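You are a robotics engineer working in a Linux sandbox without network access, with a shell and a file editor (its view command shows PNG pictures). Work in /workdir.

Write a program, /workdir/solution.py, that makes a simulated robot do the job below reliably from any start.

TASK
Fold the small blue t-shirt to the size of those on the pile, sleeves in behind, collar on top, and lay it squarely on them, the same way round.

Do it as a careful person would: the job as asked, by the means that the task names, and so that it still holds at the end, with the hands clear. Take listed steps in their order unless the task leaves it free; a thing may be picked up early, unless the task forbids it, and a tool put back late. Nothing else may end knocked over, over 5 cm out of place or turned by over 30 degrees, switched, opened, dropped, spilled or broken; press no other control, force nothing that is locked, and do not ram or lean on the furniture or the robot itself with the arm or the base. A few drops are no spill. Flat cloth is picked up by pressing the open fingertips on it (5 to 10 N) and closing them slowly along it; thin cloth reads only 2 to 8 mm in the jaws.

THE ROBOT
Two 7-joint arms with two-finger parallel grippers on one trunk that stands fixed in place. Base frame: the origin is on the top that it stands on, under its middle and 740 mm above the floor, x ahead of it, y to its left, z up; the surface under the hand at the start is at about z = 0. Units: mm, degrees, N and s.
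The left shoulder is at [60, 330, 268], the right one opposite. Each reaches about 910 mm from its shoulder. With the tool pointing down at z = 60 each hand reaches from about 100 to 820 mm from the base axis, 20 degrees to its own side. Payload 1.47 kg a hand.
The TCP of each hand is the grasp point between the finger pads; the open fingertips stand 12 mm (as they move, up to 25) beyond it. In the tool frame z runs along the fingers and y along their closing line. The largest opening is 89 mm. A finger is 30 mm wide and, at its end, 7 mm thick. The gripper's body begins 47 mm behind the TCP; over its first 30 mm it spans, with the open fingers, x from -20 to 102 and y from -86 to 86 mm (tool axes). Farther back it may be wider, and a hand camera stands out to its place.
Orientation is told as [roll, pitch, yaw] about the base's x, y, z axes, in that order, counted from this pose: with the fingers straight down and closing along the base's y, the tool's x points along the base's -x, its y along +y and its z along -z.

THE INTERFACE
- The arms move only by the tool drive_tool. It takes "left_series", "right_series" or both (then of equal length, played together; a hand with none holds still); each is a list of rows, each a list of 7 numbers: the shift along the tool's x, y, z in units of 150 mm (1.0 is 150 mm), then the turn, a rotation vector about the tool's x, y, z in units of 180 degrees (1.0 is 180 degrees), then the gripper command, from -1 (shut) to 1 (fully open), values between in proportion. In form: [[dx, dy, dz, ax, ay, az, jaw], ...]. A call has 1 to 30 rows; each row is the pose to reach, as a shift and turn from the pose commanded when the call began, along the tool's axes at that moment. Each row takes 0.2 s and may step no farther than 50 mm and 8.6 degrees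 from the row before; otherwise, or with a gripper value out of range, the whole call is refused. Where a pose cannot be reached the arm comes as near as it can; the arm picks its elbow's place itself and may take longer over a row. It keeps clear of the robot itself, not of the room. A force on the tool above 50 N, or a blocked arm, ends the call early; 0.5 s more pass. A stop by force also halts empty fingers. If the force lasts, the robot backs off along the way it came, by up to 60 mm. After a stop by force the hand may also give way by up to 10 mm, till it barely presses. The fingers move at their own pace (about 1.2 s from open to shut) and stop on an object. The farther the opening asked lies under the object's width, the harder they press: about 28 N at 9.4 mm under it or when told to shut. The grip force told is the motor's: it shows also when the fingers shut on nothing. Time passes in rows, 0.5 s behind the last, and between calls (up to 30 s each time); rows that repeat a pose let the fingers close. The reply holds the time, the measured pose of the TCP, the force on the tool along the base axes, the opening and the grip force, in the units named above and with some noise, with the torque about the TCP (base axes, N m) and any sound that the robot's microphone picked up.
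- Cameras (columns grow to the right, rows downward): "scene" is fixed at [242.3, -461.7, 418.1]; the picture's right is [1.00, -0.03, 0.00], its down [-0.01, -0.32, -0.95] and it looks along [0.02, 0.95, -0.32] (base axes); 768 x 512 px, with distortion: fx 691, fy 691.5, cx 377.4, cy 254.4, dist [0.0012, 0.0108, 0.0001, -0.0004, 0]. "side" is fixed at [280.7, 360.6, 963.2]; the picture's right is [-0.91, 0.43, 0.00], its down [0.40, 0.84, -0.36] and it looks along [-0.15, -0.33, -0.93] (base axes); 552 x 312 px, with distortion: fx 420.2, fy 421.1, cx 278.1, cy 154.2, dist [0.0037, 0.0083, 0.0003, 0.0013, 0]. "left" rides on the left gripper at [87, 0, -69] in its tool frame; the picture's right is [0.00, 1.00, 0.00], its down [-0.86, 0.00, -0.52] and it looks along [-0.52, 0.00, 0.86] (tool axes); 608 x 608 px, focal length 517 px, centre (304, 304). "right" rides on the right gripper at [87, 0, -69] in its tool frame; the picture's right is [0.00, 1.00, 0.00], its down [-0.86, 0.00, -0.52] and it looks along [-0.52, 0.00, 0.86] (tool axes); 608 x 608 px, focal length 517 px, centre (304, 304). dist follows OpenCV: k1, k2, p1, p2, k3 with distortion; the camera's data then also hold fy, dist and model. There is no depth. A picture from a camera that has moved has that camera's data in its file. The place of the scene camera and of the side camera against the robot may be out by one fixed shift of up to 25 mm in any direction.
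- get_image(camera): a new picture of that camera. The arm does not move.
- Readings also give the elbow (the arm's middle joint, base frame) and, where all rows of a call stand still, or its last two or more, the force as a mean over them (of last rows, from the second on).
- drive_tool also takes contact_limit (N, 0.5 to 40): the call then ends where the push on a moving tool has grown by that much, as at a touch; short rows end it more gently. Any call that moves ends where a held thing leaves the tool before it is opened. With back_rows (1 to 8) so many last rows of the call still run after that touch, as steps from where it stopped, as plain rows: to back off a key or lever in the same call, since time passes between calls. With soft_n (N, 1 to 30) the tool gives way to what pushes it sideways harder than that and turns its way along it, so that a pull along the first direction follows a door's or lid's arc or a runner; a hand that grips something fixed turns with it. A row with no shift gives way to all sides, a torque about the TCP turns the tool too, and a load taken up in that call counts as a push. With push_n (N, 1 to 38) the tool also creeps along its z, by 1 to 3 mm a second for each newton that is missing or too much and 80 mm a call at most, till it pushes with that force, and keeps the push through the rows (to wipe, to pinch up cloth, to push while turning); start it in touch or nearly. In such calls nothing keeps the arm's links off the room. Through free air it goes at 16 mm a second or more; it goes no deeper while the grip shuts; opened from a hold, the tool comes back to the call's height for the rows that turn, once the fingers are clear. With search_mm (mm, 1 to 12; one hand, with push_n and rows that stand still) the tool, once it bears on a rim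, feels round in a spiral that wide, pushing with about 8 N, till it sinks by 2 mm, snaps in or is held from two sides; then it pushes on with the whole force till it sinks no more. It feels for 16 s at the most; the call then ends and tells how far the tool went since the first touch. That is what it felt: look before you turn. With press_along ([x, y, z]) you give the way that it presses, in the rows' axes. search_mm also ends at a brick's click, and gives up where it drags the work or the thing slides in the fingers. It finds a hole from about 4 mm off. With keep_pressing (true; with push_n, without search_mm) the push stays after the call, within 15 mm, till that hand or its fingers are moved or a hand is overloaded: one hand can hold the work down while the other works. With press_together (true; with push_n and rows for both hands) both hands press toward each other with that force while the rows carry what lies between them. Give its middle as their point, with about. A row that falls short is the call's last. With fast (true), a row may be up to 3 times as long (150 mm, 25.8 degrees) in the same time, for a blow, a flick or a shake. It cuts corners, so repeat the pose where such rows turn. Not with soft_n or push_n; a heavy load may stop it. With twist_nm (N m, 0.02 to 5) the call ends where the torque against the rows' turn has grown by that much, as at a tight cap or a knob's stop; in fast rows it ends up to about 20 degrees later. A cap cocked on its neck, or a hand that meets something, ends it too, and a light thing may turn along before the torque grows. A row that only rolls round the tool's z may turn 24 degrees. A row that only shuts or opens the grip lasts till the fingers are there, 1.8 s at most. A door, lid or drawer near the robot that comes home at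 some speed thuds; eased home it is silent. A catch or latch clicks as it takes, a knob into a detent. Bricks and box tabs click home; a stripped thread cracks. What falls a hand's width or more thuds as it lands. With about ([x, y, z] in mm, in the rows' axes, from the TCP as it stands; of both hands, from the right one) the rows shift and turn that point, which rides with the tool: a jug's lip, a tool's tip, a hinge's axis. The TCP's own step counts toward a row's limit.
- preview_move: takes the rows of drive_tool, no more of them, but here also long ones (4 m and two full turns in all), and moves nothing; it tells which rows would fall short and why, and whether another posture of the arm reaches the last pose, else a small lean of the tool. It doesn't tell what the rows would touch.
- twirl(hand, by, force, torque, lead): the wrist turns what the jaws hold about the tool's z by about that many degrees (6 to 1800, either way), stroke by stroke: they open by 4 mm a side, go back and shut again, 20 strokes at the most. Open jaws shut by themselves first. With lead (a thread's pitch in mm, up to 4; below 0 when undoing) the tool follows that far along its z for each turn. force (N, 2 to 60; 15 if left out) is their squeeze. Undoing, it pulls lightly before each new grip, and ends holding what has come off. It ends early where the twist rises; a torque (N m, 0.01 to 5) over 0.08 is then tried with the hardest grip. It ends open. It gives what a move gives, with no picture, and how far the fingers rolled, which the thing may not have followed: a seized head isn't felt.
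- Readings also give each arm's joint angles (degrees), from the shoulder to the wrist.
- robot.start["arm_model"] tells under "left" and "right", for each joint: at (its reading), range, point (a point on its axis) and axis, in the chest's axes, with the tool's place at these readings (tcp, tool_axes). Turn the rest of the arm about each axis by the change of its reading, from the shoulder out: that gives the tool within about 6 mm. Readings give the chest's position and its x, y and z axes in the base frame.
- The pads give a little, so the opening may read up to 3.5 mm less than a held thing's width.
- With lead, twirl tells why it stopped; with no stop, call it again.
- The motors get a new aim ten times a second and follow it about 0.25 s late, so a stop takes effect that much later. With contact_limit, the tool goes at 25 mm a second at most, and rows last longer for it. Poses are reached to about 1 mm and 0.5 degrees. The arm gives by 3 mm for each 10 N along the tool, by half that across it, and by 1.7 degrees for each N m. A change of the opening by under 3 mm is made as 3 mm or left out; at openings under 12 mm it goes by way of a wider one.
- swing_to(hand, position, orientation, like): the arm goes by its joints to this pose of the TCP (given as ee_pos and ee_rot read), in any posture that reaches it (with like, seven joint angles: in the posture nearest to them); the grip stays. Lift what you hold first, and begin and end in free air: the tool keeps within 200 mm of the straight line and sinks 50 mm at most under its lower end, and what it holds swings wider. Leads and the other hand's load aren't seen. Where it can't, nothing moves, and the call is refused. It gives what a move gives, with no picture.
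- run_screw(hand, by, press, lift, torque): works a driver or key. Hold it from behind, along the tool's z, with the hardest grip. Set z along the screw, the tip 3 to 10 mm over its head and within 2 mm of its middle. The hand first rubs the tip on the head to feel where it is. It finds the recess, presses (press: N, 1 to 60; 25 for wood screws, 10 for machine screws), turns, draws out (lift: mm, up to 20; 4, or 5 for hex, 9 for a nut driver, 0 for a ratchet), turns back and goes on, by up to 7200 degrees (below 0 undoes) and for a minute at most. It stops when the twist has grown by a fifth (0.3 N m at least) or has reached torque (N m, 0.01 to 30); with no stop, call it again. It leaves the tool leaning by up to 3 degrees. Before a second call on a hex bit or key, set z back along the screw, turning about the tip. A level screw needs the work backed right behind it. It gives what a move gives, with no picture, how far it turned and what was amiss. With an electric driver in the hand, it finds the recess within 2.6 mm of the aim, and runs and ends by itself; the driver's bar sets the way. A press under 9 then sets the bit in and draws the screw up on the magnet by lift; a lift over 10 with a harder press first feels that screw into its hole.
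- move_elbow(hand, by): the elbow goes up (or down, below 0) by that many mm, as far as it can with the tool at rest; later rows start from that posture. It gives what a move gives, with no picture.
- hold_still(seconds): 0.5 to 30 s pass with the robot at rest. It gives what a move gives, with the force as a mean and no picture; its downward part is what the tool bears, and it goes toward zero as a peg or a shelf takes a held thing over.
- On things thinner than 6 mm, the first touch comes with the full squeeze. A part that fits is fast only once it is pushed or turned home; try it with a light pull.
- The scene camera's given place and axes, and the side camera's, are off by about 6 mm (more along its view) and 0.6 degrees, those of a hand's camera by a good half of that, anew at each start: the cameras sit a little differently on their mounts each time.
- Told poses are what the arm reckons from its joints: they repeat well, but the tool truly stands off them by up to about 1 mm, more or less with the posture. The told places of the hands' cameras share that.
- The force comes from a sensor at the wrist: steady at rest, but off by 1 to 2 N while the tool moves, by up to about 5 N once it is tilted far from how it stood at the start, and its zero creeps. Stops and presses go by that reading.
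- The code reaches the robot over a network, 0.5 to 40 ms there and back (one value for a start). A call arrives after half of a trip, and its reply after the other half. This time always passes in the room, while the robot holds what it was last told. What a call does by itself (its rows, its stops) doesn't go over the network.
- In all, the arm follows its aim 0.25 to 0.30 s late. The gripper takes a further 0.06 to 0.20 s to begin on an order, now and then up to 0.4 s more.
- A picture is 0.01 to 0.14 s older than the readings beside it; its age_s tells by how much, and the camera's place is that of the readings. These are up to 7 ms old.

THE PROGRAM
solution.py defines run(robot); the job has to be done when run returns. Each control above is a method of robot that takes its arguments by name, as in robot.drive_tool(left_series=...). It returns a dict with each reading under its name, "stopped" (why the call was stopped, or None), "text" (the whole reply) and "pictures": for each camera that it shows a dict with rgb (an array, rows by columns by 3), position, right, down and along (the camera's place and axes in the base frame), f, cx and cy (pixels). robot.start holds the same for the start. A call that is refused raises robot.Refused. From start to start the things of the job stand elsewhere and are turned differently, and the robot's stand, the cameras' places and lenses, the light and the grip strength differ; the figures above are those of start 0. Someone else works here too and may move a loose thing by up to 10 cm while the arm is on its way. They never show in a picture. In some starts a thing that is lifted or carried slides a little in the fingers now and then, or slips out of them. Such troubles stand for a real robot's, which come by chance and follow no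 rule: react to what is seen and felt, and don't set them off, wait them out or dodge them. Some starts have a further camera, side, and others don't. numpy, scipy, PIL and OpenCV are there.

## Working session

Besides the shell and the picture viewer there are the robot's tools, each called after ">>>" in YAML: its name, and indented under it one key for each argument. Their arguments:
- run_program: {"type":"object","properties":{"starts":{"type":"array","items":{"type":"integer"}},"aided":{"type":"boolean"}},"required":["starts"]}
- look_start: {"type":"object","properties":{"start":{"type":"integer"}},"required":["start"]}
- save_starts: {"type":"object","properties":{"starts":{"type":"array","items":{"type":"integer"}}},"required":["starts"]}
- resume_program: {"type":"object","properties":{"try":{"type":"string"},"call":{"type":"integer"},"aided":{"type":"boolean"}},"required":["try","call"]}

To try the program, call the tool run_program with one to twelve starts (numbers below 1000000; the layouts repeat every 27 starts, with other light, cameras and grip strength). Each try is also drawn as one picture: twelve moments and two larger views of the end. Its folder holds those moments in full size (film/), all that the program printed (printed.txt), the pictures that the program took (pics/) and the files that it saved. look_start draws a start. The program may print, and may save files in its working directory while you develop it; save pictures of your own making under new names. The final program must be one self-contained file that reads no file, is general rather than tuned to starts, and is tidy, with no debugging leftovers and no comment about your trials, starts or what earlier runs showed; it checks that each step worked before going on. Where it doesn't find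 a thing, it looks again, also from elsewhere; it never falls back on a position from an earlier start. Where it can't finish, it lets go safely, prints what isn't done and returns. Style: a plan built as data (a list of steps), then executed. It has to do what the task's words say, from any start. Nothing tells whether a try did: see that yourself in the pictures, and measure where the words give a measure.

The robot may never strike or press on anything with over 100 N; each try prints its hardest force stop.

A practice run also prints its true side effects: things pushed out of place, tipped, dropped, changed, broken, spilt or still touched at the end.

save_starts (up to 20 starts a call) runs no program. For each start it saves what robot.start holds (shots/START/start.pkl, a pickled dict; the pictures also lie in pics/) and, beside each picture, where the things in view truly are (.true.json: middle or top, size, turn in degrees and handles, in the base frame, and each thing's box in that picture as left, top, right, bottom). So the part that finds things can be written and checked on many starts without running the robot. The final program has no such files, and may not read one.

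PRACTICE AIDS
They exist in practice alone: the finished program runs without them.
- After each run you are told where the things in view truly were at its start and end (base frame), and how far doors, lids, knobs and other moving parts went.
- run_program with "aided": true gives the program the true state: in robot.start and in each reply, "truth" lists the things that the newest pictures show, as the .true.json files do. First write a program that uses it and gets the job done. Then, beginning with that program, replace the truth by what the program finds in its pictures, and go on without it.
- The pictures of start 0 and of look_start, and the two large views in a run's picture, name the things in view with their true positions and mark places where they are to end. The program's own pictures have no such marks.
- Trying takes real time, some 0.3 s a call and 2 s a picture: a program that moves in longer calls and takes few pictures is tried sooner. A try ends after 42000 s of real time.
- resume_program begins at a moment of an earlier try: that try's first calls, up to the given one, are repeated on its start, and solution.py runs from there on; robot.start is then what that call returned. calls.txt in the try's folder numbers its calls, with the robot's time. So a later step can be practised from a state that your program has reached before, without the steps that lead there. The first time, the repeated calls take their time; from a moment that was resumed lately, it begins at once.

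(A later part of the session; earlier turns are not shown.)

```bash
cd /workdir && cat folds.py
```

```text
# The shirt lying flat, as (u, v) points from the middle of its collar round one side to the hem.

HALF_WIDTH, LENGTH = 155.0, 440.0
HALF_SHAPE = np.array([[0, 12], [22, 9], [41, 0], [58, 16], [145, 57], [245, 110], [194, 199], [HALF_WIDTH, 186], [HALF_WIDTH, LENGTH]])
SHAPE = np.vstack([HALF_SHAPE, HALF_SHAPE[:0:-1] * [-1, 1]])
FOOTPRINT = np.vstack([resample(SHAPE * [0.94, 1], 40), [(u, v) for u in (-70, 70) for v in (100, 220, 340)]])
CUFF = np.array([228.0, 140.0])
BITE = 28.0
JAWS = 42.0
INSET = BITE - JAWS / 2
LOOP = 13.0
TAPER = 12.0
SHOULDER = np.array([152.0, 60.0])
PRINT_DOWN = 143.0
HEM_GRIP = 2 * HALF_WIDTH - 42
SPACING = 116.0
FOLD_BITE, FOLD_JAWS = 32.0, 50.0


class Lay:
    """Lays the hanging shirt out: both hands go down and back, so that it trails out flat on a site."""

    def __init__(self, site, by_hem=True):
        self.frame = site if by_hem else site.turned_about((0, LENGTH / 2), 180)
        self.hang = LENGTH - BITE - (0 if by_hem else 50)
        self.left = 1 if abs(wrap(self.frame.angle)) < 90 else -1

    def paths(self, width):
        course = ((-35, self.hang + 55), (-22, self.hang + 8), (0.5 * self.hang, 0.46 * self.hang), (self.hang - 12, 9))
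        return {h: self.frame.path([(self.left * SIDE[h] * width / 2, v, z) for v, z in course], 90) for h in HANDS}

    def lift(self, left, right):
        """Lifts two grips, whose spins point into the cloth, to hang over the frame, each turned to face the other."""
        line, width = heading(left - right), norm((left - right)[:2])
        swing = wrap(self.frame.angle + 90 * self.left - 90) - wrap(line - 90)
        middle, above = (left + right)[:2] / 2, self.frame.to_table((0, 170))
        paths = {}
        for hand, grip in zip(HANDS, (left, right)):
            facing = wrap(line + 90 + 90 * SIDE[hand] - grip[3])
            paths[hand] = [pose(middle + t * (above - middle) + SIDE[hand] * width / 2 * toward(line + t * swing), z,
                                grip[3] + t * (swing + facing)) for t, z in ((0, 0), (0.15, 120), (0.6, 290), (1, self.hang + 50))]
        return paths

    def ways(self, room, left, right):
        """Fits the lift and the lay together."""
        lift, lay = self.lift(left, right), self.paths(HEM_GRIP)
        return room.ways([{h: lift[h] + [changed(p, spin=lift[h][-1][3]) for p in lay[h]] for h in HANDS}])

    def held(self, edge):
        """Whether an edge lies where the hands let go."""
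        return self.frame.from_table(np.mean(edge, axis=0))[1] > self.hang - 90


def cuff_path(frame, side, cuff):
    """Draws a sleeve out flat by its cuff, which lies at (u, v) with u counted outward."""
    bite = np.clip(cuff[0] - HALF_WIDTH - 2, 15, BITE)
    v = np.clip(CUFF[1] - 14, cuff[1] - 22, cuff[1] + 3)
    start = cuff[0] - bite + JAWS / 2
    end = max(CUFF[0] + 2 - bite - 0.6 * max(v - 135, 0), start - 2)
    course = [(start, cuff[1], 0), (start - 8, cuff[1], 13), (end, v, 13)]
    return frame.path(np.array(course) * [side, 1, 1], 0, brush=14)


def sleeve_path(frame, side, crease, cuff):
    """Turns a sleeve over onto the back, about the line at crease."""
    reach, v, end = cuff[0] - BITE - crease, cuff[1], max(cuff[1], min(cuff[1] + 25, CUFF[1] - 10))
    course = [(cuff[0] - INSET, v, 0), (crease + reach - 3, v, 0.3 * reach), (crease + 0.38 * reach, (v + end) / 2, 0.86 * reach),
              (crease - 0.25 * reach, end, 0.76 * reach), (crease - reach + LOOP, end, 16)]
    return frame.path(np.array(course) * [side, 1, 1], 0)


def corner_path(frame, side, crease, corner):
    """Turns a corner of the hem over onto the back."""
    v, end = corner[1] - 20, 2 * (crease - TAPER) - (corner[0] - BITE) + LOOP
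    taut = v + np.clip(LENGTH - corner[1], 0, 20)
    course = [(corner[0] - INSET, v, 0), (corner[0] - BITE, v, 18), (0.6 * corner[0] + 0.4 * end - 5, taut, 42),
              (0.3 * corner[0] + 0.7 * end - 5, taut, 38), (end, taut, 14)]
    return frame.path(np.array(course) * [side, 1, 1], 0)


def hem_path(frame, grip, length, shift=0.0):
    """Carries the hem, taken at the (u, v) of grip, over to the shoulders and by shift to the left, folding the shirt to that length."""
    (u, hem), end = grip, 2 * length - LENGTH + BITE + LOOP
    arm = (hem - BITE - end) / 2
    crease = end + arm
    course = [(u, hem - INSET, 0), (u, crease + 0.8 * arm, 0.35 * arm), (u + shift / 2, crease + 0.2 * arm, 0.75 * arm),
              (u + shift, crease - 0.4 * arm, 0.65 * arm), (u + shift, end, 24)]
    return frame.path(course, 90)


def folding_merit(room, frame):
    """The room that the arms have for the three folds in this frame."""
    hem = (hem_path(frame, (u, LENGTH), 212) for u in (SPACING / 2, -SPACING / 2))
    merits = [room.best_fit(*([path[0], path[2], path[5]] for path in hem))[0] - 5]
    for side in (1, -1):
        paths = sleeve_path(frame, side, 92, CUFF)[::4], corner_path(frame, side, 92, (HALF_WIDTH, LENGTH))[::4]
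        together = room.best_fit(*paths)[0]
        merits.append(together if together > 0 else max(together, min(min(room.best_fit(path)[0] for path in paths) - 15, 0)))
    return merits


def site_merit(room, frame):
    paths = {hand: path[::2] for hand, path in Lay(frame).paths(HEM_GRIP).items()}
    return [min(room.fit(paths, pinch=False)[0] + 8, AMPLE), *folding_merit(room, frame)]


class Packet:
    """The folded shirt on the table, in a frame that runs down its middle."""

    def __init__(self, patch, frame):
        rough = Profile(patch, frame)
        self.frame, self.width = frame.shifted((rough.middle(), 0)), sum(rough.chest())
        self.profile = Profile(patch, self.frame)
        self.length = np.median(self.profile.bottom(np.arange(-60, 61, 10)))
        self.fullness = patch.sum() * CELL ** 2 / (self.width * self.length)
        self.overhang = overhang(patch, self.frame, self.width, self.length)

    def grip(self, u):
        """The v at which a hand stands to pinch the fold."""
        return self.profile.bottom(u) - FOLD_BITE + FOLD_JAWS / 2

    def lift(self, frame, u):
        """The path that takes the packet, lying in this frame, by its fold at u and lifts it until it hangs."""
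        hang = self.length - FOLD_BITE
        return frame.path([(u, self.grip(u), 0), (u, 0.8 * hang, 0.7 * hang), (u, 0.7 * hang, hang + 125)], 90, brush=0)

    def turns(self, room, angle):
        """Ways for one hand to draw the packet round by the middle of its fold, until its collar points about that way.

        Each is the fingertip's path and the frame in which it ends; the best comes first."""
        turns, grip = [], self.grip(0)
        corners = [(u * self.width / 2, v * self.length) for u in (-1, 1) for v in (0, 0.5, 1)]
        full = (angle - self.frame.angle) % 360
        pulls = [(0, 0), *product((70, 140, 210), (0, 2, 4, 6))]
        for turn, (pull, when) in product((full, full - 25, full - 335, full - 360), pulls):
            frames = [self.frame, self.frame.shifted((0, 5))]
            for k in range(8):
                frames += [frames[-1].shifted((0, pull))] * bool(pull and k == when)
                frames.append(frames[-1].turned_about((0, grip - 140), turn / 8))
            path = [pose(f.to_table((0, grip)), 12 * (i > 0), f.angle + 90) for i, f in enumerate(frames)]
            path += frames[-1].path([(0, grip, 12), (0, grip + 30, 10)], 90)[1:]
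            frames.append(frames[-1].shifted((0, 30)))
            lying = min(sample(room.free, f.to_table(corners)).min() for f in frames[2:])
            if lying > -40:
                taking = room.fit({h: self.lift(frames[-1].shifted((0, 20)), -SIDE[h] * SPACING / 2)[:2] for h in HANDS})[0]
                parts = [room.best_fit(path)[0], min(lying + 5, AMPLE), taking]
                merit = min(parts) + 0.3 * np.mean(parts) - 0.01 * (pull + abs(turn)) - 0.1 * abs(wrap(frames[-1].angle - angle))
                turns.append((merit, path, frames[-1]))
        return [entry[1:] for entry in sorted(turns, key=lambda entry: -entry[0])]

    def transfer(self, pile, hand, slant, short):
        """The path that hangs the packet by its fold and trails it over the pile, ending short of its place.

        All the way the fingers point by slant toward the other hand."""
        u = SIDE[hand] * max(self.width - 54, SPACING) / 2
        z, hang = pile.height + 12, self.length - FOLD_BITE
        start, end = -35 + min(short, 30), (pile.length + self.length) / 2 - 30 - short
        take = self.lift(self.frame, -u)
        course = [(start, z + hang + 53), (start + 12, z + hang - 14 - min(short, 50)), (0.48 * end, z + 0.62 * (hang - short)), (end, z + 20)]
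        give = pile.frame.path([(u, v, height) for v, height in course], 90)
        path = take + [changed(p, spin=take[0][3] + wrap(pile.frame.angle - self.frame.angle - 180)) for p in give]
        return [changed(p, lean=SIDE[hand] * slant * toward(p[3])) for p in path]


def overhang(patch, frame, width, length):
    """How far the patch stands out over a rectangle that has its collar at the frame."""
    return (np.abs(frame.from_table(outline(patch)) - (0, length / 2)) - (width / 2, length / 2)).max()


def edge_grips(patch, first, second):
    """Grips just inside of an edge's two corners, their spins pointing along it."""
    along, depth = unit(second - first), depth_in(patch)
    inward = turned(along, 90)
    grips = []
    for corner, way in ((first, along), (second, -along)):
        for offset in range(21, 50, 4):
            line = corner + offset * way + np.arange(-25, 40)[:, None] * inward
            edge = line[np.argmax(sample(depth, line) > 0)]
            if sample(depth, edge + BITE * inward) > 12:
                break
        grips.append(pose(edge + INSET * inward, 0, heading(way)))
    return grips


def straight_edges(ring):
    """Edges of the outline that could be the hem, likeliest first: (doubt, first end, second end)."""
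    index = cKDTree(ring).query([tip[0] for tip in tips(ring, widest=145)])[1]
    edges = []
    for first, last in permutations(index, 2):
        run = np.roll(ring, -first, 0)[:(last - first) % len(ring) + 1]
        length, along = norm(run[-1] - run[0]), unit(run[-1] - run[0])
        if not 250 < length < 350 or len(run) * 3 > 1.15 * length:
            continue
        s, off = ((run[6:-6] - run[0]) @ np.array([along, turned(along, 90)]).T).T
        curve = np.polyval(np.polyfit(s, off, 2), s)
        legs = ring[first - 22] - run[0], ring[(last + 22) % len(ring)] - run[-1]
        slants = [wrap(heading(leg) - heading(along) - 90) for leg in legs]
        doubt = abs(length - 2 * HALF_WIDTH + 8) / 16 + (off - curve).std() / 1.2 + np.ptp(curve) / 15 + np.abs(slants).sum() / 50
        edges.append((doubt, run[0], run[-1]))
    return sorted((edge for edge in edges if edge[0] < 5.5), key=lambda edge: edge[0])


def end_corners(ring, way):
    """The two corners at that end of the outline, counter-clockwise."""
    def merit(pair):
        (a, _, a_angle), (b, _, b_angle) = pair
        return (a + b) @ way / 2 - 0.5 * abs((b - a) @ turned(way, 90) - 2 * HALF_WIDTH + 15) - 0.15 * (a_angle + b_angle)
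    first, second = max(permutations(tips(ring, widest=150), 2), key=merit)
    return first[0], second[0]


def nearest_corners(ring, frame, corner):
    """The places of the outline next to a flat shirt's corner and its mirror image, counter-clockwise, and how far off they lie."""
    corners = frame.to_table([corner, corner * [-1, 1]])
    gaps, index = cKDTree(ring).query(corners if corner[1] > LENGTH / 2 else corners[::-1])
    return tuple(ring[index]), gaps.sum()


class Profile:
    """The edges of a patch of cloth in a shirt's frame."""

    ACROSS, DOWN = np.arange(-300, 301, 2.0), np.arange(-80, 541, 2.0)

    def __init__(self, patch, frame):
        self.frame = frame
        uv = np.dstack(np.meshgrid(self.ACROSS, self.DOWN))
        self.inside = sample(patch.astype(np.float32), frame.to_table(uv)) > 0.5

    def side(self, side, v):
        """How far out that side lies at these v."""
        return np.interp(v, self.DOWN, np.where(self.inside, side * self.ACROSS, -300).max(1) + 1)

    def chest(self):
        """How far out the folded sides lie on the left and on the right."""
        return [np.median(self.side(side, np.arange(60, 190, 10))) for side in (1, -1)]

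    def middle(self):
        left, right = self.chest()
        return (left - right) / 2

    def cuff(self, side):
        """Where to take that side's cuff, a little below its upper corner, with u counted outward."""
        v = np.arange(50, 216, 2.0)
        out = self.side(side, v)
        if out.max() < HALF_WIDTH + 22:
            return np.array([self.side(side, 130), 130])
        upper = v[np.argmax(np.where(out > HALF_WIDTH + 20, out - 0.6 * v, -np.inf))]
        return np.array([self.side(side, upper + 26), upper + 26])

    def top(self, u):
        return np.interp(u, self.ACROSS, np.where(self.inside, self.DOWN[:, None], 540).min(0) - 1)

    def bottom(self, u):
        return np.interp(u, self.ACROSS, np.where(self.inside, self.DOWN[:, None], -80).max(0) + 1)


def shoulder_line(u):
    return np.interp(np.abs(u), *HALF_SHAPE[:5].T)


def settled(patch, frame, sides, span=(230, 400)):
    """The frame that fits the collar and the straight sides; sides tells their u, or None where they are folded in."""
    depth = depth_in(patch)
    u, v = np.linspace(-80, 80, 21), np.linspace(*span, 12)
    collar = np.c_[u, shoulder_line(u)]
    free = [side for side, at in sides.items() if at is None]
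    profile = Profile(patch, frame)

    def misfit(q):
        at = {**sides, **dict(zip(free, q[3:]))}
        points = np.vstack([collar] + [np.c_[side * (at[side] - (side in free) * TAPER * v / LENGTH), v] for side in at])
        moved = Frame(frame.origin + q[:2], frame.angle + q[2] / 4)
        return sample(depth, moved.to_table(points))
    start = np.r_[0, 0, 0, [np.median(profile.side(side, v)) for side in free]]
    q = least_squares(misfit, start, loss="soft_l1", f_scale=3.0,
                      jac=lambda q: np.stack([misfit(q + e) - misfit(q - e) for e in np.eye(len(q))], 1) / 2).x
    return Frame(frame.origin + q[:2], frame.angle + q[2] / 4)


def settled_by_chest(patch, frame):
    return settled(patch, frame, {1: None, -1: None}, (60, 190))


def best_match(patch):
    """The frame in which most of the patch's outline follows that of a flat shirt, and the share that does."""
    home = Frame((600, 0), 0)
    depth = depth_in(filled(home.to_table(SHAPE)))
    sleeves = filled(home.to_table([(-270, 50), (270, 50), (230, 225), (-230, 225)]))
    reward = np.exp(-(depth / 10) ** 2) - np.clip(-depth / 30 - 0.4, 0, 1) * np.where(sleeves, 0.3, 1.5)
    ring, middle = outline(patch, 10.0), GRID[patch].mean(0)
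    middles = np.array(list(product(range(-84, 85, 12), range(140, 321, 12))))
    matches = []
    for angle in range(-180, 180, 4):
        scores = sample(reward, home.to_table(Frame(middle, angle).from_table(ring) + middles[:, None])).mean(1)
        matches.append((scores.max(), Frame(middle, angle).shifted(-middles[scores.argmax()])))
    share, frame = max(matches, key=lambda match: match[0])
    return frame, share


def lying_open(patch, frame):
    """The frame, refined, and how far the patch is from a shirt spread out in it (1 is just fit to fold)."""
    frame = settled(patch, frame, {1: HALF_WIDTH, -1: HALF_WIDTH})
    profile = Profile(patch, frame)
    u, v = np.linspace(-80, 80, 21), np.linspace(240, 390, 16)
    sides = np.abs([profile.side(side, v) - HALF_WIDTH for side in (1, -1)])
    collar = np.abs(profile.top(u) - shoulder_line(u))
    hem = np.abs(profile.bottom(1.4 * u) - LENGTH)
    return frame, max(sides.mean() / 9, sides.max() / 25, collar.mean() / 9, hem.max() / 25)
```

```bash
cd /workdir && sed -n 1,310p job.py
```

```text
HIGH, CLOSE = 680.0, 480.0
TIGHT, TOO_TIGHT = -12.0, -24.0
BRISKLY = {"step": 100, "turn": 22, "fast": True}
TIME_LIMIT = 320.0


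def backed(p, by):
    """The pose drawn back along the fingers."""
    return np.r_[p[:3] - by * axes_of(p)[:, 2], p[3:]]


class Pile:
    """A folded shirt's rectangle at the height of its top, with the frame at its collar."""

    def __init__(self, view, patch, height):
        self.height = height
        corners = cv2.boxPoints(cv2.minAreaRect(outline(patch).astype(np.float32))).astype(float)
        short, long = sorted((corners[1] - corners[0], corners[2] - corners[1]), key=norm)
        self.width, self.length, self.middle = norm(short), norm(long), corners.mean(0)
        self.fullness = patch.sum() * CELL ** 2 / (self.width * self.length)
        logo = patches(ndimage.binary_fill_holes(cv2.morphologyEx(view.logo(patch).astype(np.uint8), cv2.MORPH_CLOSE, disc(4))), 1200)
        self.print = logo[0] if logo else None
        self.logo = GRID[logo[0]].mean(0) if logo else None
        if logo and long @ (self.logo - self.middle) > 0:
            long = -long
        self.frame = Frame(self.middle + long / 2, heading(long))

    def corners(self, margin=0.0):
        u, v = self.width / 2 + margin, self.length + margin
        return self.frame.to_table([(u, -margin), (u, v), (-u, v), (-u, -margin)])

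    def shade(self, view):
        """The cells that the pile covers in a view of the table."""
        foot = self.corners(9)
        top = view.eye[:2] + (foot - view.eye[:2]) * view.eye[2] / (view.eye[2] - self.height)
        return filled(cv2.convexHull(np.vstack([foot, top]).astype(np.float32))[:, 0])

    def fault(self, view, patch, its_print, offset):
        """What is wrong with a shirt that has been laid on the pile, or None."""
        profile, down, across = Profile(patch, self.frame), np.arange(44, self.length - 20, 4), np.arange(-64, 65, 4)
        edges = [profile.side(1, down) - self.width / 2, profile.side(-1, down) - self.width / 2, profile.bottom(across) - self.length]
        u, v = np.moveaxis(self.frame.shifted(offset).from_table(GRID), -1, 0)
        chest = (depth_in(patch) > 20) & (depth_in(its_print) < -9) & (np.abs(u) < 68) & (v > 80) & (v < 190)
        print('FINAL print', round(its_print.sum() / self.print.sum(), 2), 'creases', (view.creases() & chest).sum() * 4, 'over', round(overhang(patch, self.frame, self.width, self.length), 1), [(round(np.median(e)), round(e.max())) for e in edges])
        faults = {
            "the shirt is creased": its_print.sum() < 0.85 * self.print.sum() or (view.creases() & chest).sum() * CELL ** 2 > 500,
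            "the shirt lies askew on the pile": np.abs(offset).max() > 23 or overhang(patch, self.frame, self.width, self.length) > 24,
            "the shirt is too wide": np.median(edges[0]) + np.median(edges[1]) > 25,
            "a part of the shirt sticks out": max(edge.max() - max(np.median(edge), 0) for edge in edges) > 15,
        }
        return next((fault for fault, found in faults.items() if found), None)


class Job:
    def __init__(self, robot):
        self.arms = Arms(robot)
        self.top = self.room = self.pile = self.frame = self.patch = self.packet = self.shirt_at = None
        self.seen_from = self.last_lay = self.way_back = None
        self.face_up = True
        self.print_shows = self.on_pile = self.stacked = self.taut = False
        self.sites, self.misses = {}, 0

    # Moving

    def move(self, paths, **options):
        stopped = self.arms.go(paths, **options)
        if stopped:
            raise Setback(stopped)

    def route(self, goals):
        """The way for the empty hands to their goals, one after the other or by their own sides if they would meet."""
        at = dict(self.arms.at)
        goals = {**at, **goals}
        ahead = {h: changed(p, xy=(max(p[0], 360), p[1]), z=max(p[2], 330)) for h, p in at.items()}
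        routes = [[goals], *([{**at, h: goals[h]}, goals] for h in HANDS), [PARKED, goals]]
        routes += [[{**at, h: PARKED[h]}, PARKED, goals] for h in HANDS] + [[PARKED, {**PARKED, h: goals[h]}, goals] for h in HANDS]
        routes += [[ahead, {**ahead, h: PARKED[h]}, PARKED, goals] for h in HANDS]

        def spare(route):
            stops = [at] + route
            poses = {h: np.vstack([np.linspace(a[h], b[h], 16)[1:-1] for a, b in zip(stops, stops[1:])]) for h in HANDS}
            return min(self.room.ease_of_both(poses).min(), 12) - 2 * len(route)
        tried = []
        for route in sorted(routes, key=spare, reverse=True):
            paths = {h: [stop[h] for stop in route] for h in HANDS}
            tried.append((self.arms.shortfall(paths), paths))
            if tried[-1][0] == 0:
                break
        return min(tried, key=lambda entry: entry[0])[1]

    def travel(self, route):
        self.arms.go(route, **BRISKLY)
        if max(norm(self.arms.position(h) - route[h][-1][:3]) for h in HANDS) > 15:
            raise Miss("the hands do not get where they should")

    def park(self):
        for _ in range(3):
            self.arms.go(self.route(PARKED), **BRISKLY)
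            for hand in HANDS:
                self.arms.straighten(hand)
            if all(map(self.arms.parked, HANDS)):
                return
        raise Setback("the hands cannot be drawn back")

    def choose(self, ways, least=TOO_TIGHT):
        """The roomiest of the ways that the robot can follow: the route to its start and its paths, or None."""
        tried = []
        for spare, paths in ways:
            if spare < least or len(tried) == 4 or (tried and tried[-1][0] == 0):
                break
            above = {h: changed(backed(path[0], 20), z=path[0][2] + 110, opening=JAWS) for h, path in paths.items()}
            route = self.route({**PARKED, **above})
            short = self.arms.shortfall({h: route[h] + paths.get(h, [])[:-1] for h in HANDS})
            print('FIT', round(spare), short, {h: np.round([p[0], p[-1]]).astype(int).tolist() for h, p in paths.items()})
            tried.append((short, route, paths))
        best = min(tried, key=lambda entry: entry[0], default=(np.inf,))
        if best[0] >= 14: print('NOWAY', round(ways[0][0]), best[0])
        return best[1:] if best[0] < 14 else None

    def pinch(self, way, jaws=JAWS, thickness=4.0, force=6.0):
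        """Takes the cloth where the paths begin and returns the rest of them; a hand that misses while the other holds tries farther in."""
        if way is None:
            raise Setback("the arms have no room for the next move")
        route, paths = way
        jaws, force = jaws + 8 * min(self.misses, 2), min(force + self.misses, 9)
        grips = {h: path[0] for h, path in paths.items()}
        self.travel(route)
        self.seen_from, self.way_back = None, [{h: changed(grip, z=grip[2] + 25) for h, grip in grips.items()}]
        self.gather({h: [changed(backed(grip, thickness + 7), opening=jaws)] for h, grip in grips.items()}, thickness, force)
        for hand, grip in grips.items():
            if len(grips) == 2 and not self.holding([hand]) and self.holding([OTHER[hand]]):
                print('AGAIN', hand)
                above = backed(changed(grip, xy=grip[:2] + 5 * unit(grips[OTHER[hand]][:2] - grip[:2])), thickness + 9)
                self.gather({hand: [above, changed(above, opening=jaws + 14)]}, thickness, min(force + 1, 9))
        if not self.holding(paths):
            self.misses += 1
            raise Miss("the fingers catch no cloth")
        self.misses = 0
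        return {h: path[1:] for h, path in paths.items()}

    def gather(self, approach, thickness, force):
        """Presses the parted fingertips on the cloth and shuts them along it."""
        self.move(approach, step=40)
        still = 4 + int(thickness // 20) * 8
        self.move({h: [self.arms.at[h]] * still + [changed(self.arms.at[h], opening=0)] for h in approach}, push_n=force)

    def holding(self, hands):
        return all(self.arms.opening(hand) >= 1.0 for hand in hands)

    def carry(self, paths, step):
        """Carries the cloth along the paths and remembers the way."""
        self.move({h: [changed(p, opening=0) for p in path] for h, path in paths.items()}, step=step)
        self.way_back += [dict(zip(paths, stop)) for stop in zip(*paths.values())]

    def apart(self, by, rise=0.0):
        """The hands' poses, so much farther from each other."""
        at = self.arms.at
        way = unit(at["left"][:2] - at["right"][:2])
        return {h: changed(at[h], xy=at[h][:2] + SIDE[h] * by / 2 * way, z=at[h][2] + rise) for h in HANDS}

    def draw_taut(self, widest):
        """Moves the hands apart until the cloth between them pulls; returns how far apart to keep the fingertips."""
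        at = self.arms.at
        self.taut = True
        taut = self.arms.go(self.apart(max(widest - norm(at["left"][:2] - at["right"][:2]), 10)), step=10, contact_limit=2.0)
        left, right = (at[h][:3] + FINGERTIP * axes_of(at[h])[:, 2] for h in HANDS)
        return norm(left - right) - (8 if taut else 0)

    def put_down(self, paths, step):
        self.carry({h: path[:-1] for h, path in paths.items()}, step)
        self.release(paths)

    def release(self, paths):
        """Parts the fingers, brushes on to the paths' ends, rises and parks."""
        self.way_back = None
        self.arms.go({h: [path[-2], path[-1], changed(path[-1], z=path[-1][2] + 30), changed(path[-1], z=path[-1][2] + 110)]
                      for h, path in paths.items()}, step=42)
        if self.taut:
            self.come_free()
        self.park()

    def come_free(self):
        """Taut cloth may stay hooked on parted fingers: gives it slack, and feels that the hands can move apart."""
        for _ in range(3):
            self.arms.go(self.apart(-50, rise=30))
            if not self.arms.go(self.apart(100), contact_limit=5.0):
                break
            print('HOOKED')
            self.arms.go(self.apart(-60, rise=90))
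        self.taut = False

    def let_go(self):
        """Takes what the hands hold back down to where they got it, opens them and parks them."""
        at, stops, self.way_back = self.arms.at, self.way_back, None
        if stops:
            self.arms.go({h: [changed(stop[h], opening=0) for stop in stops[::-1]] for h in stops[0]})
            self.arms.go({h: changed(at[h], opening=JAWS) for h in stops[0]})
        self.arms.go({h: changed(at[h], z=max(at[h][2] + 30, 200), opening=max(at[h][6], JAWS)) for h in HANDS})
        if self.taut:
            self.come_free()
        if self.room:
            self.park()

    # Looking

    def look(self, xy, height):
        """A picture from straight above, by the hand of that side."""
        hand = "left" if xy[1] > 40 else "right"
        nearest, farthest = (300, 480) if height > CLOSE else (200, 600)
        x = np.clip(xy[0], nearest, min(farthest, self.room.wall - 110))
        self.travel(self.route({**PARKED, hand: eye([x, xy[1], height], 0, 0)}))
        return self.arms.picture(hand)

    def look_at_whole(self, xy, z):
        """A close view that shows the whole patch of cloth next to xy."""
        for height in (CLOSE, CLOSE, HIGH):
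            view = View(self.look(xy, height), z)
            found = patches(view.cloth, 6000)
            if found:
                patch = min(found, key=lambda p: norm(GRID[p] - xy).min())
                middle = GRID[patch].mean(0)
                if view.whole(patch) and norm(middle - xy) < 45:
                    return view, patch
                xy = middle
        return None, None

    def find_shirt(self, height, z):
        """Looks for the shirt where it was last, then all over the table, until all of it has been seen."""
        if self.seen_from == height:
            return
        views, xy, asked = [], self.shirt_at, height
        elsewhere = [(380, 10), (380, 300), (380, -280)]
        for _ in range(7):
            views.append(View(self.look(xy, height), z))
            seen = np.any([v.seen for v in views], axis=0)
            found = patches(merged(views, [v.cloth & ~self.pile.shade(v) for v in views]), 9000)
            if not found and not elsewhere:
                break
            if not found:
                xy, height = elsewhere.pop(0), HIGH
                continue
            self.patch = ndimage.binary_fill_holes(found[0])
            self.shirt_at = GRID[self.patch].mean(0)
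            cut = (depth_in(self.patch) > -5) & ~seen
            if not cut.any() or len(views) > 3:
                self.print_shows = merged(views, [v.logo(self.patch & v.cloth) for v in views]).sum() * CELL ** 2 > 250
                self.seen_from = asked
                return
            xy, height = (GRID[cut].mean(0) + self.shirt_at) / 2, HIGH
        raise Setback("the shirt is not to be seen")

    def find_pile(self, xy):
        view, patch = self.look_at_whole(xy, self.pile.height if self.pile else 60.0)
        if view is None:
            return None
        pile = Pile(view, patch, self.pile.height if self.pile else 60.0)
        if pile.fullness < 0.85 or pile.logo is None:
            return None
        if self.pile:
            return pile
        aside = View(self.look(view.eye[:2] + [0, 160 if view.eye[1] < -150 or view.eye[1] > 40 else -160], CLOSE), 60.0)
        again = [Pile(aside, p, 60.0).logo for p in patches(aside.cloth, 6000)]
        shifts = [logo - pile.logo for logo in again if logo is not None and norm(logo - pile.logo) < 35]
        base = aside.eye[:2] - view.eye[:2]
        height = view.eye[2] - (view.eye[2] - 60.0) / (1 - shifts[0] @ base / (base @ base)) if shifts else 60.0
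        view = View(view.picture, height)
        return Pile(view, min(patches(view.cloth, 6000), key=lambda p: norm(GRID[p] - pile.middle).min()), height)

    def find_edges(self):
        """Fits the frame to the sides that still lie open, or else to those that are folded in at the chest."""
        self.find_shirt(HIGH, 5.0)
        profile, v = Profile(self.patch, self.frame), np.arange(230, 400, 10)
        lying = {side: HALF_WIDTH for side in (1, -1) if np.median(profile.side(side, v)) > HALF_WIDTH - 16}
        folded = {side: None for side in (1, -1) if profile.side(side, 130) < HALF_WIDTH - 25}
        if lying or folded:
            self.frame = settled(self.patch, self.frame, lying or folded, (230, 400) if lying else (60, 230))
        return Profile(self.patch, self.frame)

    def find_packet(self):
        self.shirt_at = self.frame.to_table((0, 112))
        self.find_shirt(CLOSE, 12.0)
        middle, _, angle = cv2.minAreaRect(outline(self.patch).astype(np.float32))
        frame = Frame(middle, self.frame.angle + wrap(4 * (angle - self.frame.angle)) / 4).shifted((0, -110))
        self.packet = packet = Packet(self.patch, settled_by_chest(self.patch, frame))
        self.frame = packet.frame
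        self.report(); print('PACKET', packet.width, packet.length, round(packet.fullness, 2), round(packet.overhang, 1))
        wider, longer = packet.width - self.pile.width, packet.length - self.pile.length
        if not (-20 < wider < 27 and -20 < longer < 30) or packet.fullness < 0.87 or packet.overhang > 15:
            raise Setback("the folded shirt is out of shape")

    def report(self):
        p = Profile(self.patch, self.frame); v = np.array([50, 100, 150, 200, 260, 320, 380, 420]); u = np.arange(-80, 81, 20)
        print('FRAME', self.frame.origin, round(self.frame.angle, 1), 'L', p.side(1, v), 'R', p.side(-1, v), 'top', p.top(u), 'bottom', p.bottom(u))

    # Spreading out

    def site(self, angle):
        """The best place for folding with the collar pointing about that way."""
        if angle not in self.sites:
            self.sites[angle] = site = self.room.site(FOOTPRINT, lambda f: site_merit(self.room, f), angle, self.shirt_at)
            print('SITE', site.origin, round(site.angle), np.array(site_merit(self.room, site)))
        return self.sites[angle]

    def edges_to_lift(self, ring, match):
        """The edges that the shirt may be lifted by, the most promising first, each with whether it is the hem."""
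        def held(edge):
            return self.last_lay is not None and self.last_lay.held(edge)
        edges = [((a, b), True) for _, a, b in straight_edges(ring)
```

```bash
cd /workdir && sed -n 310,620p job.py
```

```text
        edges = [((a, b), True) for _, a, b in straight_edges(ring)
                 if not held((a, b)) and (match is None or match.from_table((a + b) / 2)[1] > LENGTH - 70)][:1]
        if match:
            ends = [(*nearest_corners(ring, match, corner), is_hem) for corner, is_hem in ((HALF_SHAPE[-1], True), (SHOULDER, False))]
            edges += [(edge, is_hem) for edge, _, is_hem in sorted(ends, key=lambda end: end[1] + 90 * held(end[0]))]
        elif self.last_lay:
            edges.append((end_corners(ring, -self.last_lay.frame.axes[1]), True))
        return [(edge, is_hem) for edge, is_hem in edges if norm(edge[0] - edge[1]) > 165]

    def lay_out_by_edge(self, edge, is_hem):
        """Takes the hem or the shoulders by their corners and lays the shirt out face down, or failing that face up."""
        grips = edge_grips(self.patch, *edge)
        wearers = grips[::-1] if self.face_up == is_hem else grips
        for angle, hands, face_up in ((0, wearers, False), (180, wearers[::-1], False), (0, wearers[::-1] if is_hem else wearers, True)):
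            if hands[0][1] - hands[1][1] < -120:
                continue
            lay = Lay(self.site(angle), by_hem=is_hem or face_up)
            print('HEM' if is_hem else 'SHOULDERS', angle, face_up, *edge)
            way = self.choose(lay.ways(self.room, *hands))
            if way:
                self.lay_out(lay, self.pinch(way), 2 * HALF_WIDTH + (10 if is_hem else 60))
                self.face_up = face_up
                return True
        return False

    def lay_out_by_tips(self, ring):
        """Takes two tips that lie well apart."""
        def merit(pair):
            return -abs(norm(pair[0][0] - pair[1][0]) - 320) - 0.3 * (pair[0][2] + pair[1][2])
        lay = Lay(self.site(0))
        pairs = sorted(combinations(tips(ring, widest=160), 2), key=merit, reverse=True)
        for pair in pairs[self.misses // 2:]:
            grips = sorted((pose(place + 20 * inward, 0, heading(inward)) for place, inward, _ in pair), key=lambda p: -p[1])
            print('TIPS', pair[0][0], pair[1][0])
            way = self.choose(lay.ways(self.room, *grips), TIGHT - 6)
            if way:
                self.lay_out(lay, self.pinch(way, jaws=50, thickness=8), 400)
                self.face_up = True
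                return True
        return False

    def lay_out(self, lay, paths, widest):
        """Lifts the pinched shirt, draws it taut and lays it out."""
        self.carry({hand: path[:3] for hand, path in paths.items()}, 48)
        width = self.draw_taut(widest) if self.holding(HANDS) else HEM_GRIP
        spins = {h: self.arms.at[h][3] for h in HANDS}
        spare, paths = self.room.fit(lay.paths(width), spins, pinch=False)
        while spare < 0 and width > HEM_GRIP + 10:
            width -= 20
            spare, paths = self.room.fit(lay.paths(width), spins, pinch=False)
        print('LAY', 0, round(width), spare)
        if spare < TOO_TIGHT:
            raise Setback("there is no room to lay the shirt out")
        self.shirt_at, self.last_lay = lay.frame.to_table((0, 235)), lay
        self.put_down(paths, 48)

    def move_to_site(self, xy, z, thickness):
        """One hand lifts the shirt at one place and puts it down where there is room."""
        site = self.site(0).to_table((0, 180))
        ridge = heading(site - xy) + 90
        path = [pose(xy, z, ridge), pose(xy, z + 330, ridge)] + Frame(site, ridge - 90).path([(0, 0, z + 330), (0, 30, 40)], 90, brush=5)
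        self.put_down(self.pinch(self.choose(self.room.ways(shared(path))), jaws=60, thickness=thickness), 40)
        self.shirt_at, self.last_lay = site, None

    # The steps: each looks, and tells that it is done or else makes one more attempt

    def survey(self, attempt):
        shift = 60 * attempt
        wide = {"left": eye([380 + shift, 300, HIGH], 0, 0), "right": eye([380 + shift, -280, HIGH], 0, 0)}
        self.move({h: [changed(self.arms.at[h], xy=wide[h][:2] + [40, 0], z=420, spin=0.6 * self.arms.at[h][3]), wide[h]] for h in HANDS},
                  step=90, turn=20, fast=True)
        views = [View(self.arms.picture(hand), 0) for hand in HANDS]
        self.move({"left": eye([380, 10 + shift, HIGH], 0, 0), "right": PARKED["right"]}, step=100, fast=True)
        views.append(View(self.arms.picture("left"), 0))
        cloth = np.any([v.cloth for v in views], axis=0) & np.all([v.cloth | ~v.seen for v in views], axis=0)
        found = sorted(patches(cloth, 3000), key=lambda p: GRID[p].mean(0)[1])
        if not found:
            return False
        self.top = bare_top(views, cloth)
        self.room = Room(self.top, cloth, 70.0)
        pile = next(filter(None, (self.find_pile(GRID[patch].mean(0)) for patch in found)), None)
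        if pile is None:
            self.park()
            return False
        self.take_pile(pile)
        print('PILE', self.pile.middle, self.pile.frame.angle, self.pile.width, self.pile.length, self.pile.height, self.pile.fullness, 'wall', self.room.wall)
        loose = patches(cloth & ~filled(pile.corners(20)), 3000)
        self.shirt_at = GRID[loose[0] if loose else self.top].mean(0)
        return True

    def take_pile(self, pile):
        self.pile, self.room = pile, Room(self.top, filled(pile.corners(7)), pile.height + 12)

    def clear_pile(self, attempt):
        """Takes the shirt off the pile if it has come to lie badly there."""
        if not self.on_pile:
            return True
        if self.misses < 2:
            self.move_to_site(self.pile.middle, self.pile.height + 8, 35)
        self.on_pile = self.stacked = False
        self.take_pile(self.find_pile(self.pile.middle) or self.pile)
        return True

    def spread(self, attempt):
        """Lifts the shirt by two ends and lays it out, until it lies flat and face down where it can be folded."""
        self.find_shirt(HIGH if self.last_lay else CLOSE, 5.0)
        match, share = best_match(self.patch)
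        self.frame, misfit = lying_open(self.patch, match)
        if self.print_shows or misfit < 2:
            self.face_up = self.print_shows
        profile = Profile(self.patch, self.frame)
        sleeves = min(profile.side(side, np.arange(50, 216, 2.0)).max() for side in (1, -1)) - HALF_WIDTH
        print('STATE', self.patch.sum() * 4, round(share, 2), 'up' if self.face_up else 'down', self.print_shows, self.frame.origin, round(self.frame.angle), 'misfit', round(misfit, 2), 'sleeves', sleeves)
        if misfit < 1 and not self.face_up and (sleeves > 14 or attempt > 3):
            print('MERIT', np.array(folding_merit(self.room, self.frame)))
            if min(folding_merit(self.room, self.frame)) > TOO_TIGHT + 4:
                self.last_lay = None
                return True
        ring = outline(self.patch)
        edges = self.edges_to_lift(ring, match if share > 0.42 else None) if self.misses < 3 and attempt % 6 < 5 else []
        if not (any(self.lay_out_by_edge(*edge) for edge in edges) or self.lay_out_by_tips(ring)):
            self.move_to_site(self.shirt_at, 0, 35)
        return False

    def draw_sleeves(self, attempt):
        """Takes the cuffs and draws the sleeves out flat."""
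        self.find_shirt(HIGH, 5.0)
        self.frame = lying_open(self.patch, self.frame)[0]
        profile = Profile(self.patch, self.frame)
        cuffs = {side: profile.cuff(side) for side in (1, -1)}
        self.report(); print('CUFFS', cuffs)
        if min(cuff[0] for cuff in cuffs.values()) > CUFF[0] - (16, 55, 60)[attempt]:
            return True
        way = self.choose(self.room.ways(shared(*(cuff_path(self.frame, side, cuff) for side, cuff in cuffs.items()))), TIGHT)
        if way and attempt < 2:
            paths = self.pinch(way)
            self.carry({hand: path[:1] for hand, path in paths.items()}, 20)
            self.arms.go({hand: changed(path[1], opening=0) for hand, path in paths.items()}, step=5, contact_limit=1.0)
            self.release({hand: np.array(path[1:]) + np.r_[self.arms.at[hand][:2] - path[1][:2], np.zeros(5)] for hand, path in paths.items()})
        return False

    def fold_side(self, attempt, side):
        """Turns the sleeve and the hem's corner over together, or one after the other where the arms are in each other's way."""
        profile, crease = self.find_edges(), self.pile.width / 2 - 1
        hem = profile.bottom(side * (profile.side(side, 370) - 25))
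        cuff, corner = profile.cuff(side), np.array([profile.side(side, hem - 30), hem])
        self.report(); print('SIDE', side, 'crease', round(crease), 'cuff', cuff, 'corner', corner)
        sleeve_out, corner_out = cuff[0] > crease + 40, corner[0] > crease + 15
        if not sleeve_out and not corner_out:
            off = profile.side(side, np.arange(70, 231, 10)) - crease
            if np.abs(off).max() > 25 or profile.bottom(0) < LENGTH - 60:
                raise Setback("the side is not folded straight")
            return True
        sleeves = [sleeve_path(self.frame, side, crease - (0 if corner_out else 14), cuff - (inset, 0)) for inset in (0, 28)]
        corners = [corner_path(self.frame, side, crease, corner - (0, inset)) for inset in (0, 25)]
        choices = [(pair, TIGHT) for pair in product(sleeves, corners) if sleeve_out and corner_out and not VAR.get('single')]
        choices += [([path], least) for least in (TIGHT, TOO_TIGHT) for path in (corners if corner_out else sleeves)]
        way = next(filter(None, (self.choose(self.room.ways(shared(*paths)), least) for paths, least in choices)), None)
        self.shirt_at = self.frame.to_table((0, 230))
        self.put_down(self.pinch(way), 30)
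        return False

    def fold_hem(self, attempt):
        """Both hands take the hem up to the shoulders."""
        profile = self.find_edges()
        if profile.bottom(0) < 0.75 * LENGTH:
            self.find_packet()
            return True
        left, right = (profile.side(side, profile.bottom(0) - 30) for side in (1, -1))
        middle, half = (left - right) / 2, max(left + right - 48, SPACING - 2) / 2
        self.report()
        paths = [hem_path(self.frame, (u, profile.bottom(u)), self.pile.length - 6, profile.middle() - middle) for u in (middle + half, middle - half)]
        way = self.choose(self.room.ways(shared(*paths), leans=MORE_LEANS), TIGHT / 2 if attempt else 0)
        if way is None:
            self.draw_forward(profile.top(0))
        else:
            self.shirt_at = self.frame.to_table((0, 112))
            self.put_down(self.pinch(way, thickness=10, force=8), 36)
        return False

    def draw_forward(self, neck):
        """Draws the shirt away from the trunk by its collar, to make room at the hem."""
        path = self.frame.path([(0, neck + INSET, 0), (0, neck + INSET - 6, 12), (0, neck + INSET - 36, 10)], 90, brush=6)
        self.put_down(self.pinch(self.choose(self.room.ways(shared(path), leans=MORE_LEANS))), 20)
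        self.frame = self.frame.shifted((0, -48))

    def turn_round(self, attempt):
        """Turns the packet on the table so that, laid over, it has its collar where those on the pile have theirs."""
        self.find_packet()
        angle = self.pile.frame.angle + 180
        if abs(wrap(self.frame.angle - angle)) < 50:
            return True
        for path, expected in self.packet.turns(self.room, angle)[:4]:
            print('TURN', expected.origin, expected.angle)
            way = self.choose(self.room.ways(shared(path)), TIGHT)
            if way:
                paths = self.pinch(way, jaws=FOLD_JAWS, thickness=14, force=8)
                self.frame = expected
                self.put_down(paths, 36)
                return False
        raise Setback("there is no room to turn the shirt")

    def way_to_pile(self):
        """The way for both hands, upright if they can; where one cannot follow to the end, they lay the shirt short of its place."""
        ways = []
        for short, slants in product((0, 45, 85, 125), ((0, 0), (20, 0), (0, 20), (40, 0), (0, 40))):
            price = VAR.get('short', 0.08) * short + VAR.get('slant', 0.15) * sum(slants)
            if all(way[0] < 5 - price for way in ways):
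                share = {h: self.packet.transfer(self.pile, h, slant, short) for h, slant in zip(HANDS, slants)}
                ways += [(min(spare, 5) - price, paths) for spare, paths in self.room.ways([share], leans=MORE_LEANS, twisting=0.4)]
                print('WAY', short, slants, round(ways[-4][0]))
        return self.choose(sorted(ways, key=lambda way: -way[0]), TIGHT - 8)

    def stack(self, attempt):
        """Both hands lift the packet by its fold and lay it over onto the pile."""
        if self.stacked:
            return True
        self.find_packet()
        self.take_pile(self.find_pile(self.pile.middle) or self.pile)
        paths = self.pinch(self.way_to_pile(), jaws=FOLD_JAWS, thickness=14, force=8)
        for first, last in ((0, 2), (2, 3)):
            self.carry({h: path[first:last] for h, path in paths.items()}, 36)
            self.arms.picture('scene')
            self.on_pile = last == 3 and not any(self.holding([hand]) for hand in paths)
            if not self.holding(paths):
                raise Setback("the folded shirt has slipped out of the fingers")
        self.move({hand: [self.arms.at[hand]] * 2 for hand in paths})
        self.on_pile = self.stacked = True
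        self.put_down({h: path[3:] for h, path in paths.items()}, 30)
        return False

    def settle(self, attempt):
        """Draws the shirt by its fold into its place if it lies short of that, and checks how it lies."""
        pile = self.pile
        view, patch = self.look_at_whole(pile.middle, pile.height + 25)
        self.arms.picture('scene')
        shirt = None if view is None else Pile(view, patch, pile.height + 25)
        if shirt is None or shirt.logo is None:
            raise Setback("the shirt's print does not show on the pile")
        aside, along = pile.frame.from_table(shirt.logo) - (0, PRINT_DOWN + (pile.length - self.packet.length) / 2)
        print('OFF', round(aside), round(along))
        if along > -18 or attempt == 2:
            fault = pile.fault(view, patch, shirt.print, (aside, along))
            if fault:
                raise Setback(fault)
            self.park()
            return True
        grip, z = (pile.length + self.packet.length) / 2 + 4 - FOLD_BITE + FOLD_JAWS / 2, pile.height + 12
        path = pile.frame.path([(aside, grip + along, z), (aside, grip + along + 6, z + 12), (0, grip - 16, z + 14)], 90)
        self.put_down(self.pinch(self.choose(self.room.ways(shared(path), leans=MORE_LEANS, twisting=0.4)), jaws=FOLD_JAWS, thickness=20, force=8), 24)
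        return False


# What to do, by which step with which arguments, and how many attempts it is given.
PLAN = [
    ("find the shirt and the pile", Job.survey, (), 3),
    ("keep the pile clear", Job.clear_pile, (), 4),
    ("spread the shirt out face down", Job.spread, (), 14),
    ("draw the sleeves out", Job.draw_sleeves, (), 3),
    ("fold one side and its sleeve in", Job.fold_side, (1,), 5),
    ("fold the other side and its sleeve in", Job.fold_side, (-1,), 5),
    ("fold the hem up", Job.fold_hem, (), 4),
    ("turn the folded shirt round", Job.turn_round, (), 4),
    ("lay the shirt on the pile", Job.stack, (), 4),
    ("draw it into place", Job.settle, (), 3),
]
BEGIN_AGAIN, SPREADING = 1, 2


def complete(job, step, arguments, attempts, deadline):
    for attempt in range(attempts):
        if job.arms.reply["time_s"] > deadline:
            break
        try:
            if step(job, attempt, *arguments):
                return
        except Miss as miss:
            print('MISS', miss)
            job.let_go()
    raise Setback("it does not work out")


def run(robot):
    job, at, setbacks = Job(robot), 0, 0
    while at < len(PLAN):
        name, step, arguments, attempts = PLAN[at]
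        print('STEP', name)
        try:
            complete(job, step, arguments, attempts, VAR.get('limit', TIME_LIMIT) if at <= SPREADING else np.inf)
            at += 1
        except Exception as trouble:
            print('SETBACK', f"Could not {name}: {trouble}."); print(traceback.format_exc() if not isinstance(trouble, Setback) else '')
            setbacks += 1
            try:
                job.let_go()
            except (Setback, robot.Refused) as more:
                print(f"The hands could not be parked: {more}.")
            if at == 0 or setbacks > VAR.get('setbacks', 2) or job.arms.reply["time_s"] > VAR.get('limit', TIME_LIMIT):
                print("Not done: " + "; ".join(entry[0] for entry in PLAN[at:]) + ".")
                return
            at = BEGIN_AGAIN
```

```bash
cd /workdir && cat fin.py stg.py tmp/last.py; ls runs/020_start110 runs/020_start110/pics | head -80
```

```text
"""fin.py RUN starts: the pile before and after, in the pile's frame"""
import sys,glob,pickle
from stg import *
run=sys.argv[1]; rows=[]
for st in sys.argv[2:]:
    d=f'/workdir/runs/{run}_start{st}/'
    f=sorted(glob.glob(d+'v_*check_pile_[lr]*'))
    if not f: continue
    P0=pickle.load(open(sorted(glob.glob(d+'v_*find_pile*'))[-1],'rb'))
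    T=[t for t in P0['truth'] or [] if t['name'].startswith('folded')]
    l=[x for x in open(d+'log.txt') if x.startswith('PILE')][0]; m=re.findall(r'-?[\d.]+',l); c=np.array([float(m[0]),float(m[1])]); ang=float(m[2])
    P=pickle.load(open(f[-1],'rb')); s=1.3
    im=crop(P,c,(165,150),s,80,ang)
    H,W=im.shape[:2]
    for a,b,col in((229/2,189/2,(255,0,0)),(229/2+25,189/2+25,(255,128,0))): cv2.rectangle(im,(int(W/2-b*s),int(H/2-a*s)),(int(W/2+b*s),int(H/2+a*s)),col,1)
    cv2.putText(im,st,(4,16),0,0.6,(255,0,0),2); rows.append(im)
while len(rows)%4: rows.append(rows[0]*0)
cv2.imwrite('/workdir/tmp/s.png',np.vstack([np.hstack(rows[i:i+4]) for i in range(0,len(rows),4)])[...,::-1])
"""stg.py RUN first last scale starts...: the shirt after each step in its own metric crop (rows = starts)"""
import sys,glob,pickle
exec(open('/workdir/base.py').read())
def crop(P,c,half,s,z=6,ang=0):
    v,u=np.indices((int(2*half[0]*s),int(2*half[1]*s)))
    xy=c+turned(np.dstack([half[0]-v/s,half[1]-u/s]),ang)
    im=cv2.remap(P['rgb'],project(P,np.dstack([xy,u*0+z])).astype(np.float32),None,cv2.INTER_CUBIC)
    im=(255*np.clip(im/255.*1.3,0,1)**0.85).astype(np.uint8)
    for t in P.get('truth') or []:
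        if t['name'].startswith('small'):
            for p,l in zip(t['own_corners']+[t['neck']],'hHsSN'):
                d=turned(np.array(p[:2])-c,-ang); q=(int((half[1]-d[1])*s),int((half[0]-d[0])*s)); cv2.circle(im,q,2,(255,255,0),-1); cv2.putText(im,l,(q[0]+3,q[1]),0,0.4,(255,255,0),1)
    return im
def centre(P):
    b,br=blueness(P['rgb'],1); m=((b>0.1)&~FINGERS&(br>25)).astype(np.uint8); l,n=ndimage.label(cv2.morphologyEx(m,cv2.MORPH_OPEN,disc(3)))
    i=min(range(1,n+1),key=lambda i:norm(np.array(ndimage.center_of_mass(l==i))-304)+(1e3 if (l==i).sum()<4000 else 0)); pts=on_plane(P,np.argwhere(l==i)[:,::-1],5); return (pts.min(0)+pts.max(0))/2
if __name__=='__main__':
    run,a,b,s=sys.argv[1],int(sys.argv[2]),int(sys.argv[3]),float(sys.argv[4]); rows=[]
    for st in sys.argv[5:]:
        fs=sorted(glob.glob(f'/workdir/runs/{run}_start{st}/v_*find_shirt*'))[a:b]; ims=[]
        for f in fs:
            P=pickle.load(open(f,'rb')); im=crop(P,centre(P),(255,255),s); cv2.putText(im,f"{st} #{f.split('/')[-1][2:5]}",(4,14),0,0.5,(255,0,0),1); ims.append(im)
        ims+=[np.zeros((int(510*s),int(510*s),3),np.uint8)]*(b-a-len(ims)); rows.append(np.hstack(ims))
    cv2.imwrite('/workdir/tmp/s.png',np.vstack(rows)[...,::-1])
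"""last.py RUN n scale starts: the last n shirt pictures of each start"""
import sys; sys.path.insert(0,'/workdir')
from stg import *
run,n,s=sys.argv[1],int(sys.argv[2]),float(sys.argv[3]); ims=[]
for st in sys.argv[4:]:
    fs=sorted(glob.glob(f'/workdir/runs/{run}_start{st}/v_*find_shirt*'))[-n:]
    for f in fs:
        P=pickle.load(open(f,'rb')); im=crop(P,centre(P),(255,255),s); cv2.putText(im,f"{st} #{f.split('/')[-1][2:5]}",(4,14),0,0.5,(255,0,0),1); ims.append(im)
k=int(2000/(510*s))//n*n
while len(ims)%k: ims.append(ims[0]*0)
cv2.imwrite('/workdir/tmp/s.png',np.vstack([np.hstack(ims[i:i+k]) for i in range(0,len(ims),k)])[...,::-1])
runs/020_start110:
calls.txt
film
film.png
log.txt
pics
printed.txt
solution.py
v_002_survey_left.pkl
v_003_survey_right.pkl
v_005_survey_left.pkl
v_007_find_pile_right.pkl
v_009_find_pile_right.pkl
v_011_find_pile_right.pkl
v_013_find_shirt_right.pkl
v_026_find_shirt_right.pkl
v_039_find_shirt_right.pkl
v_048_find_shirt_right.pkl
v_057_find_shirt_right.pkl
v_065_find_shirt_right.pkl
v_075_find_shirt_right.pkl
v_077_find_shirt_right.pkl
v_086_find_shirt_right.pkl
v_088_find_pile_right.pkl
v_093_stack_scene.pkl
v_095_stack_scene.pkl
v_102_settle_right.pkl
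v_103_settle_scene.pkl
v_111_settle_right.pkl
v_112_settle_scene.pkl
v_123_find_pile_right.pkl
v_125_find_shirt_right.pkl
v_139_find_shirt_right.pkl

runs/020_start110/pics:
000_left.json
000_left.png
000_right.json
000_right.png
000_scene.json
000_scene.png
000_side.json
000_side.png
002_left.json
002_left.png
003_right.json
003_right.png
005_left.json
005_left.png
009_right.json
009_right.png
012_right.json
012_right.png
015_right.json
015_right.png
019_right.json
019_right.png
041_right.json
041_right.png
062_right.json
062_right.png
077_right.json
077_right.png
093_right.json
093_right.png
108_right.json
108_right.png
124_right.json
124_right.png
127_right.json
127_right.png
143_right.json
143_right.png
146_right.json
146_right.png
155_scene.json
155_scene.png
157_scene.json
157_scene.png
167_right.json
```

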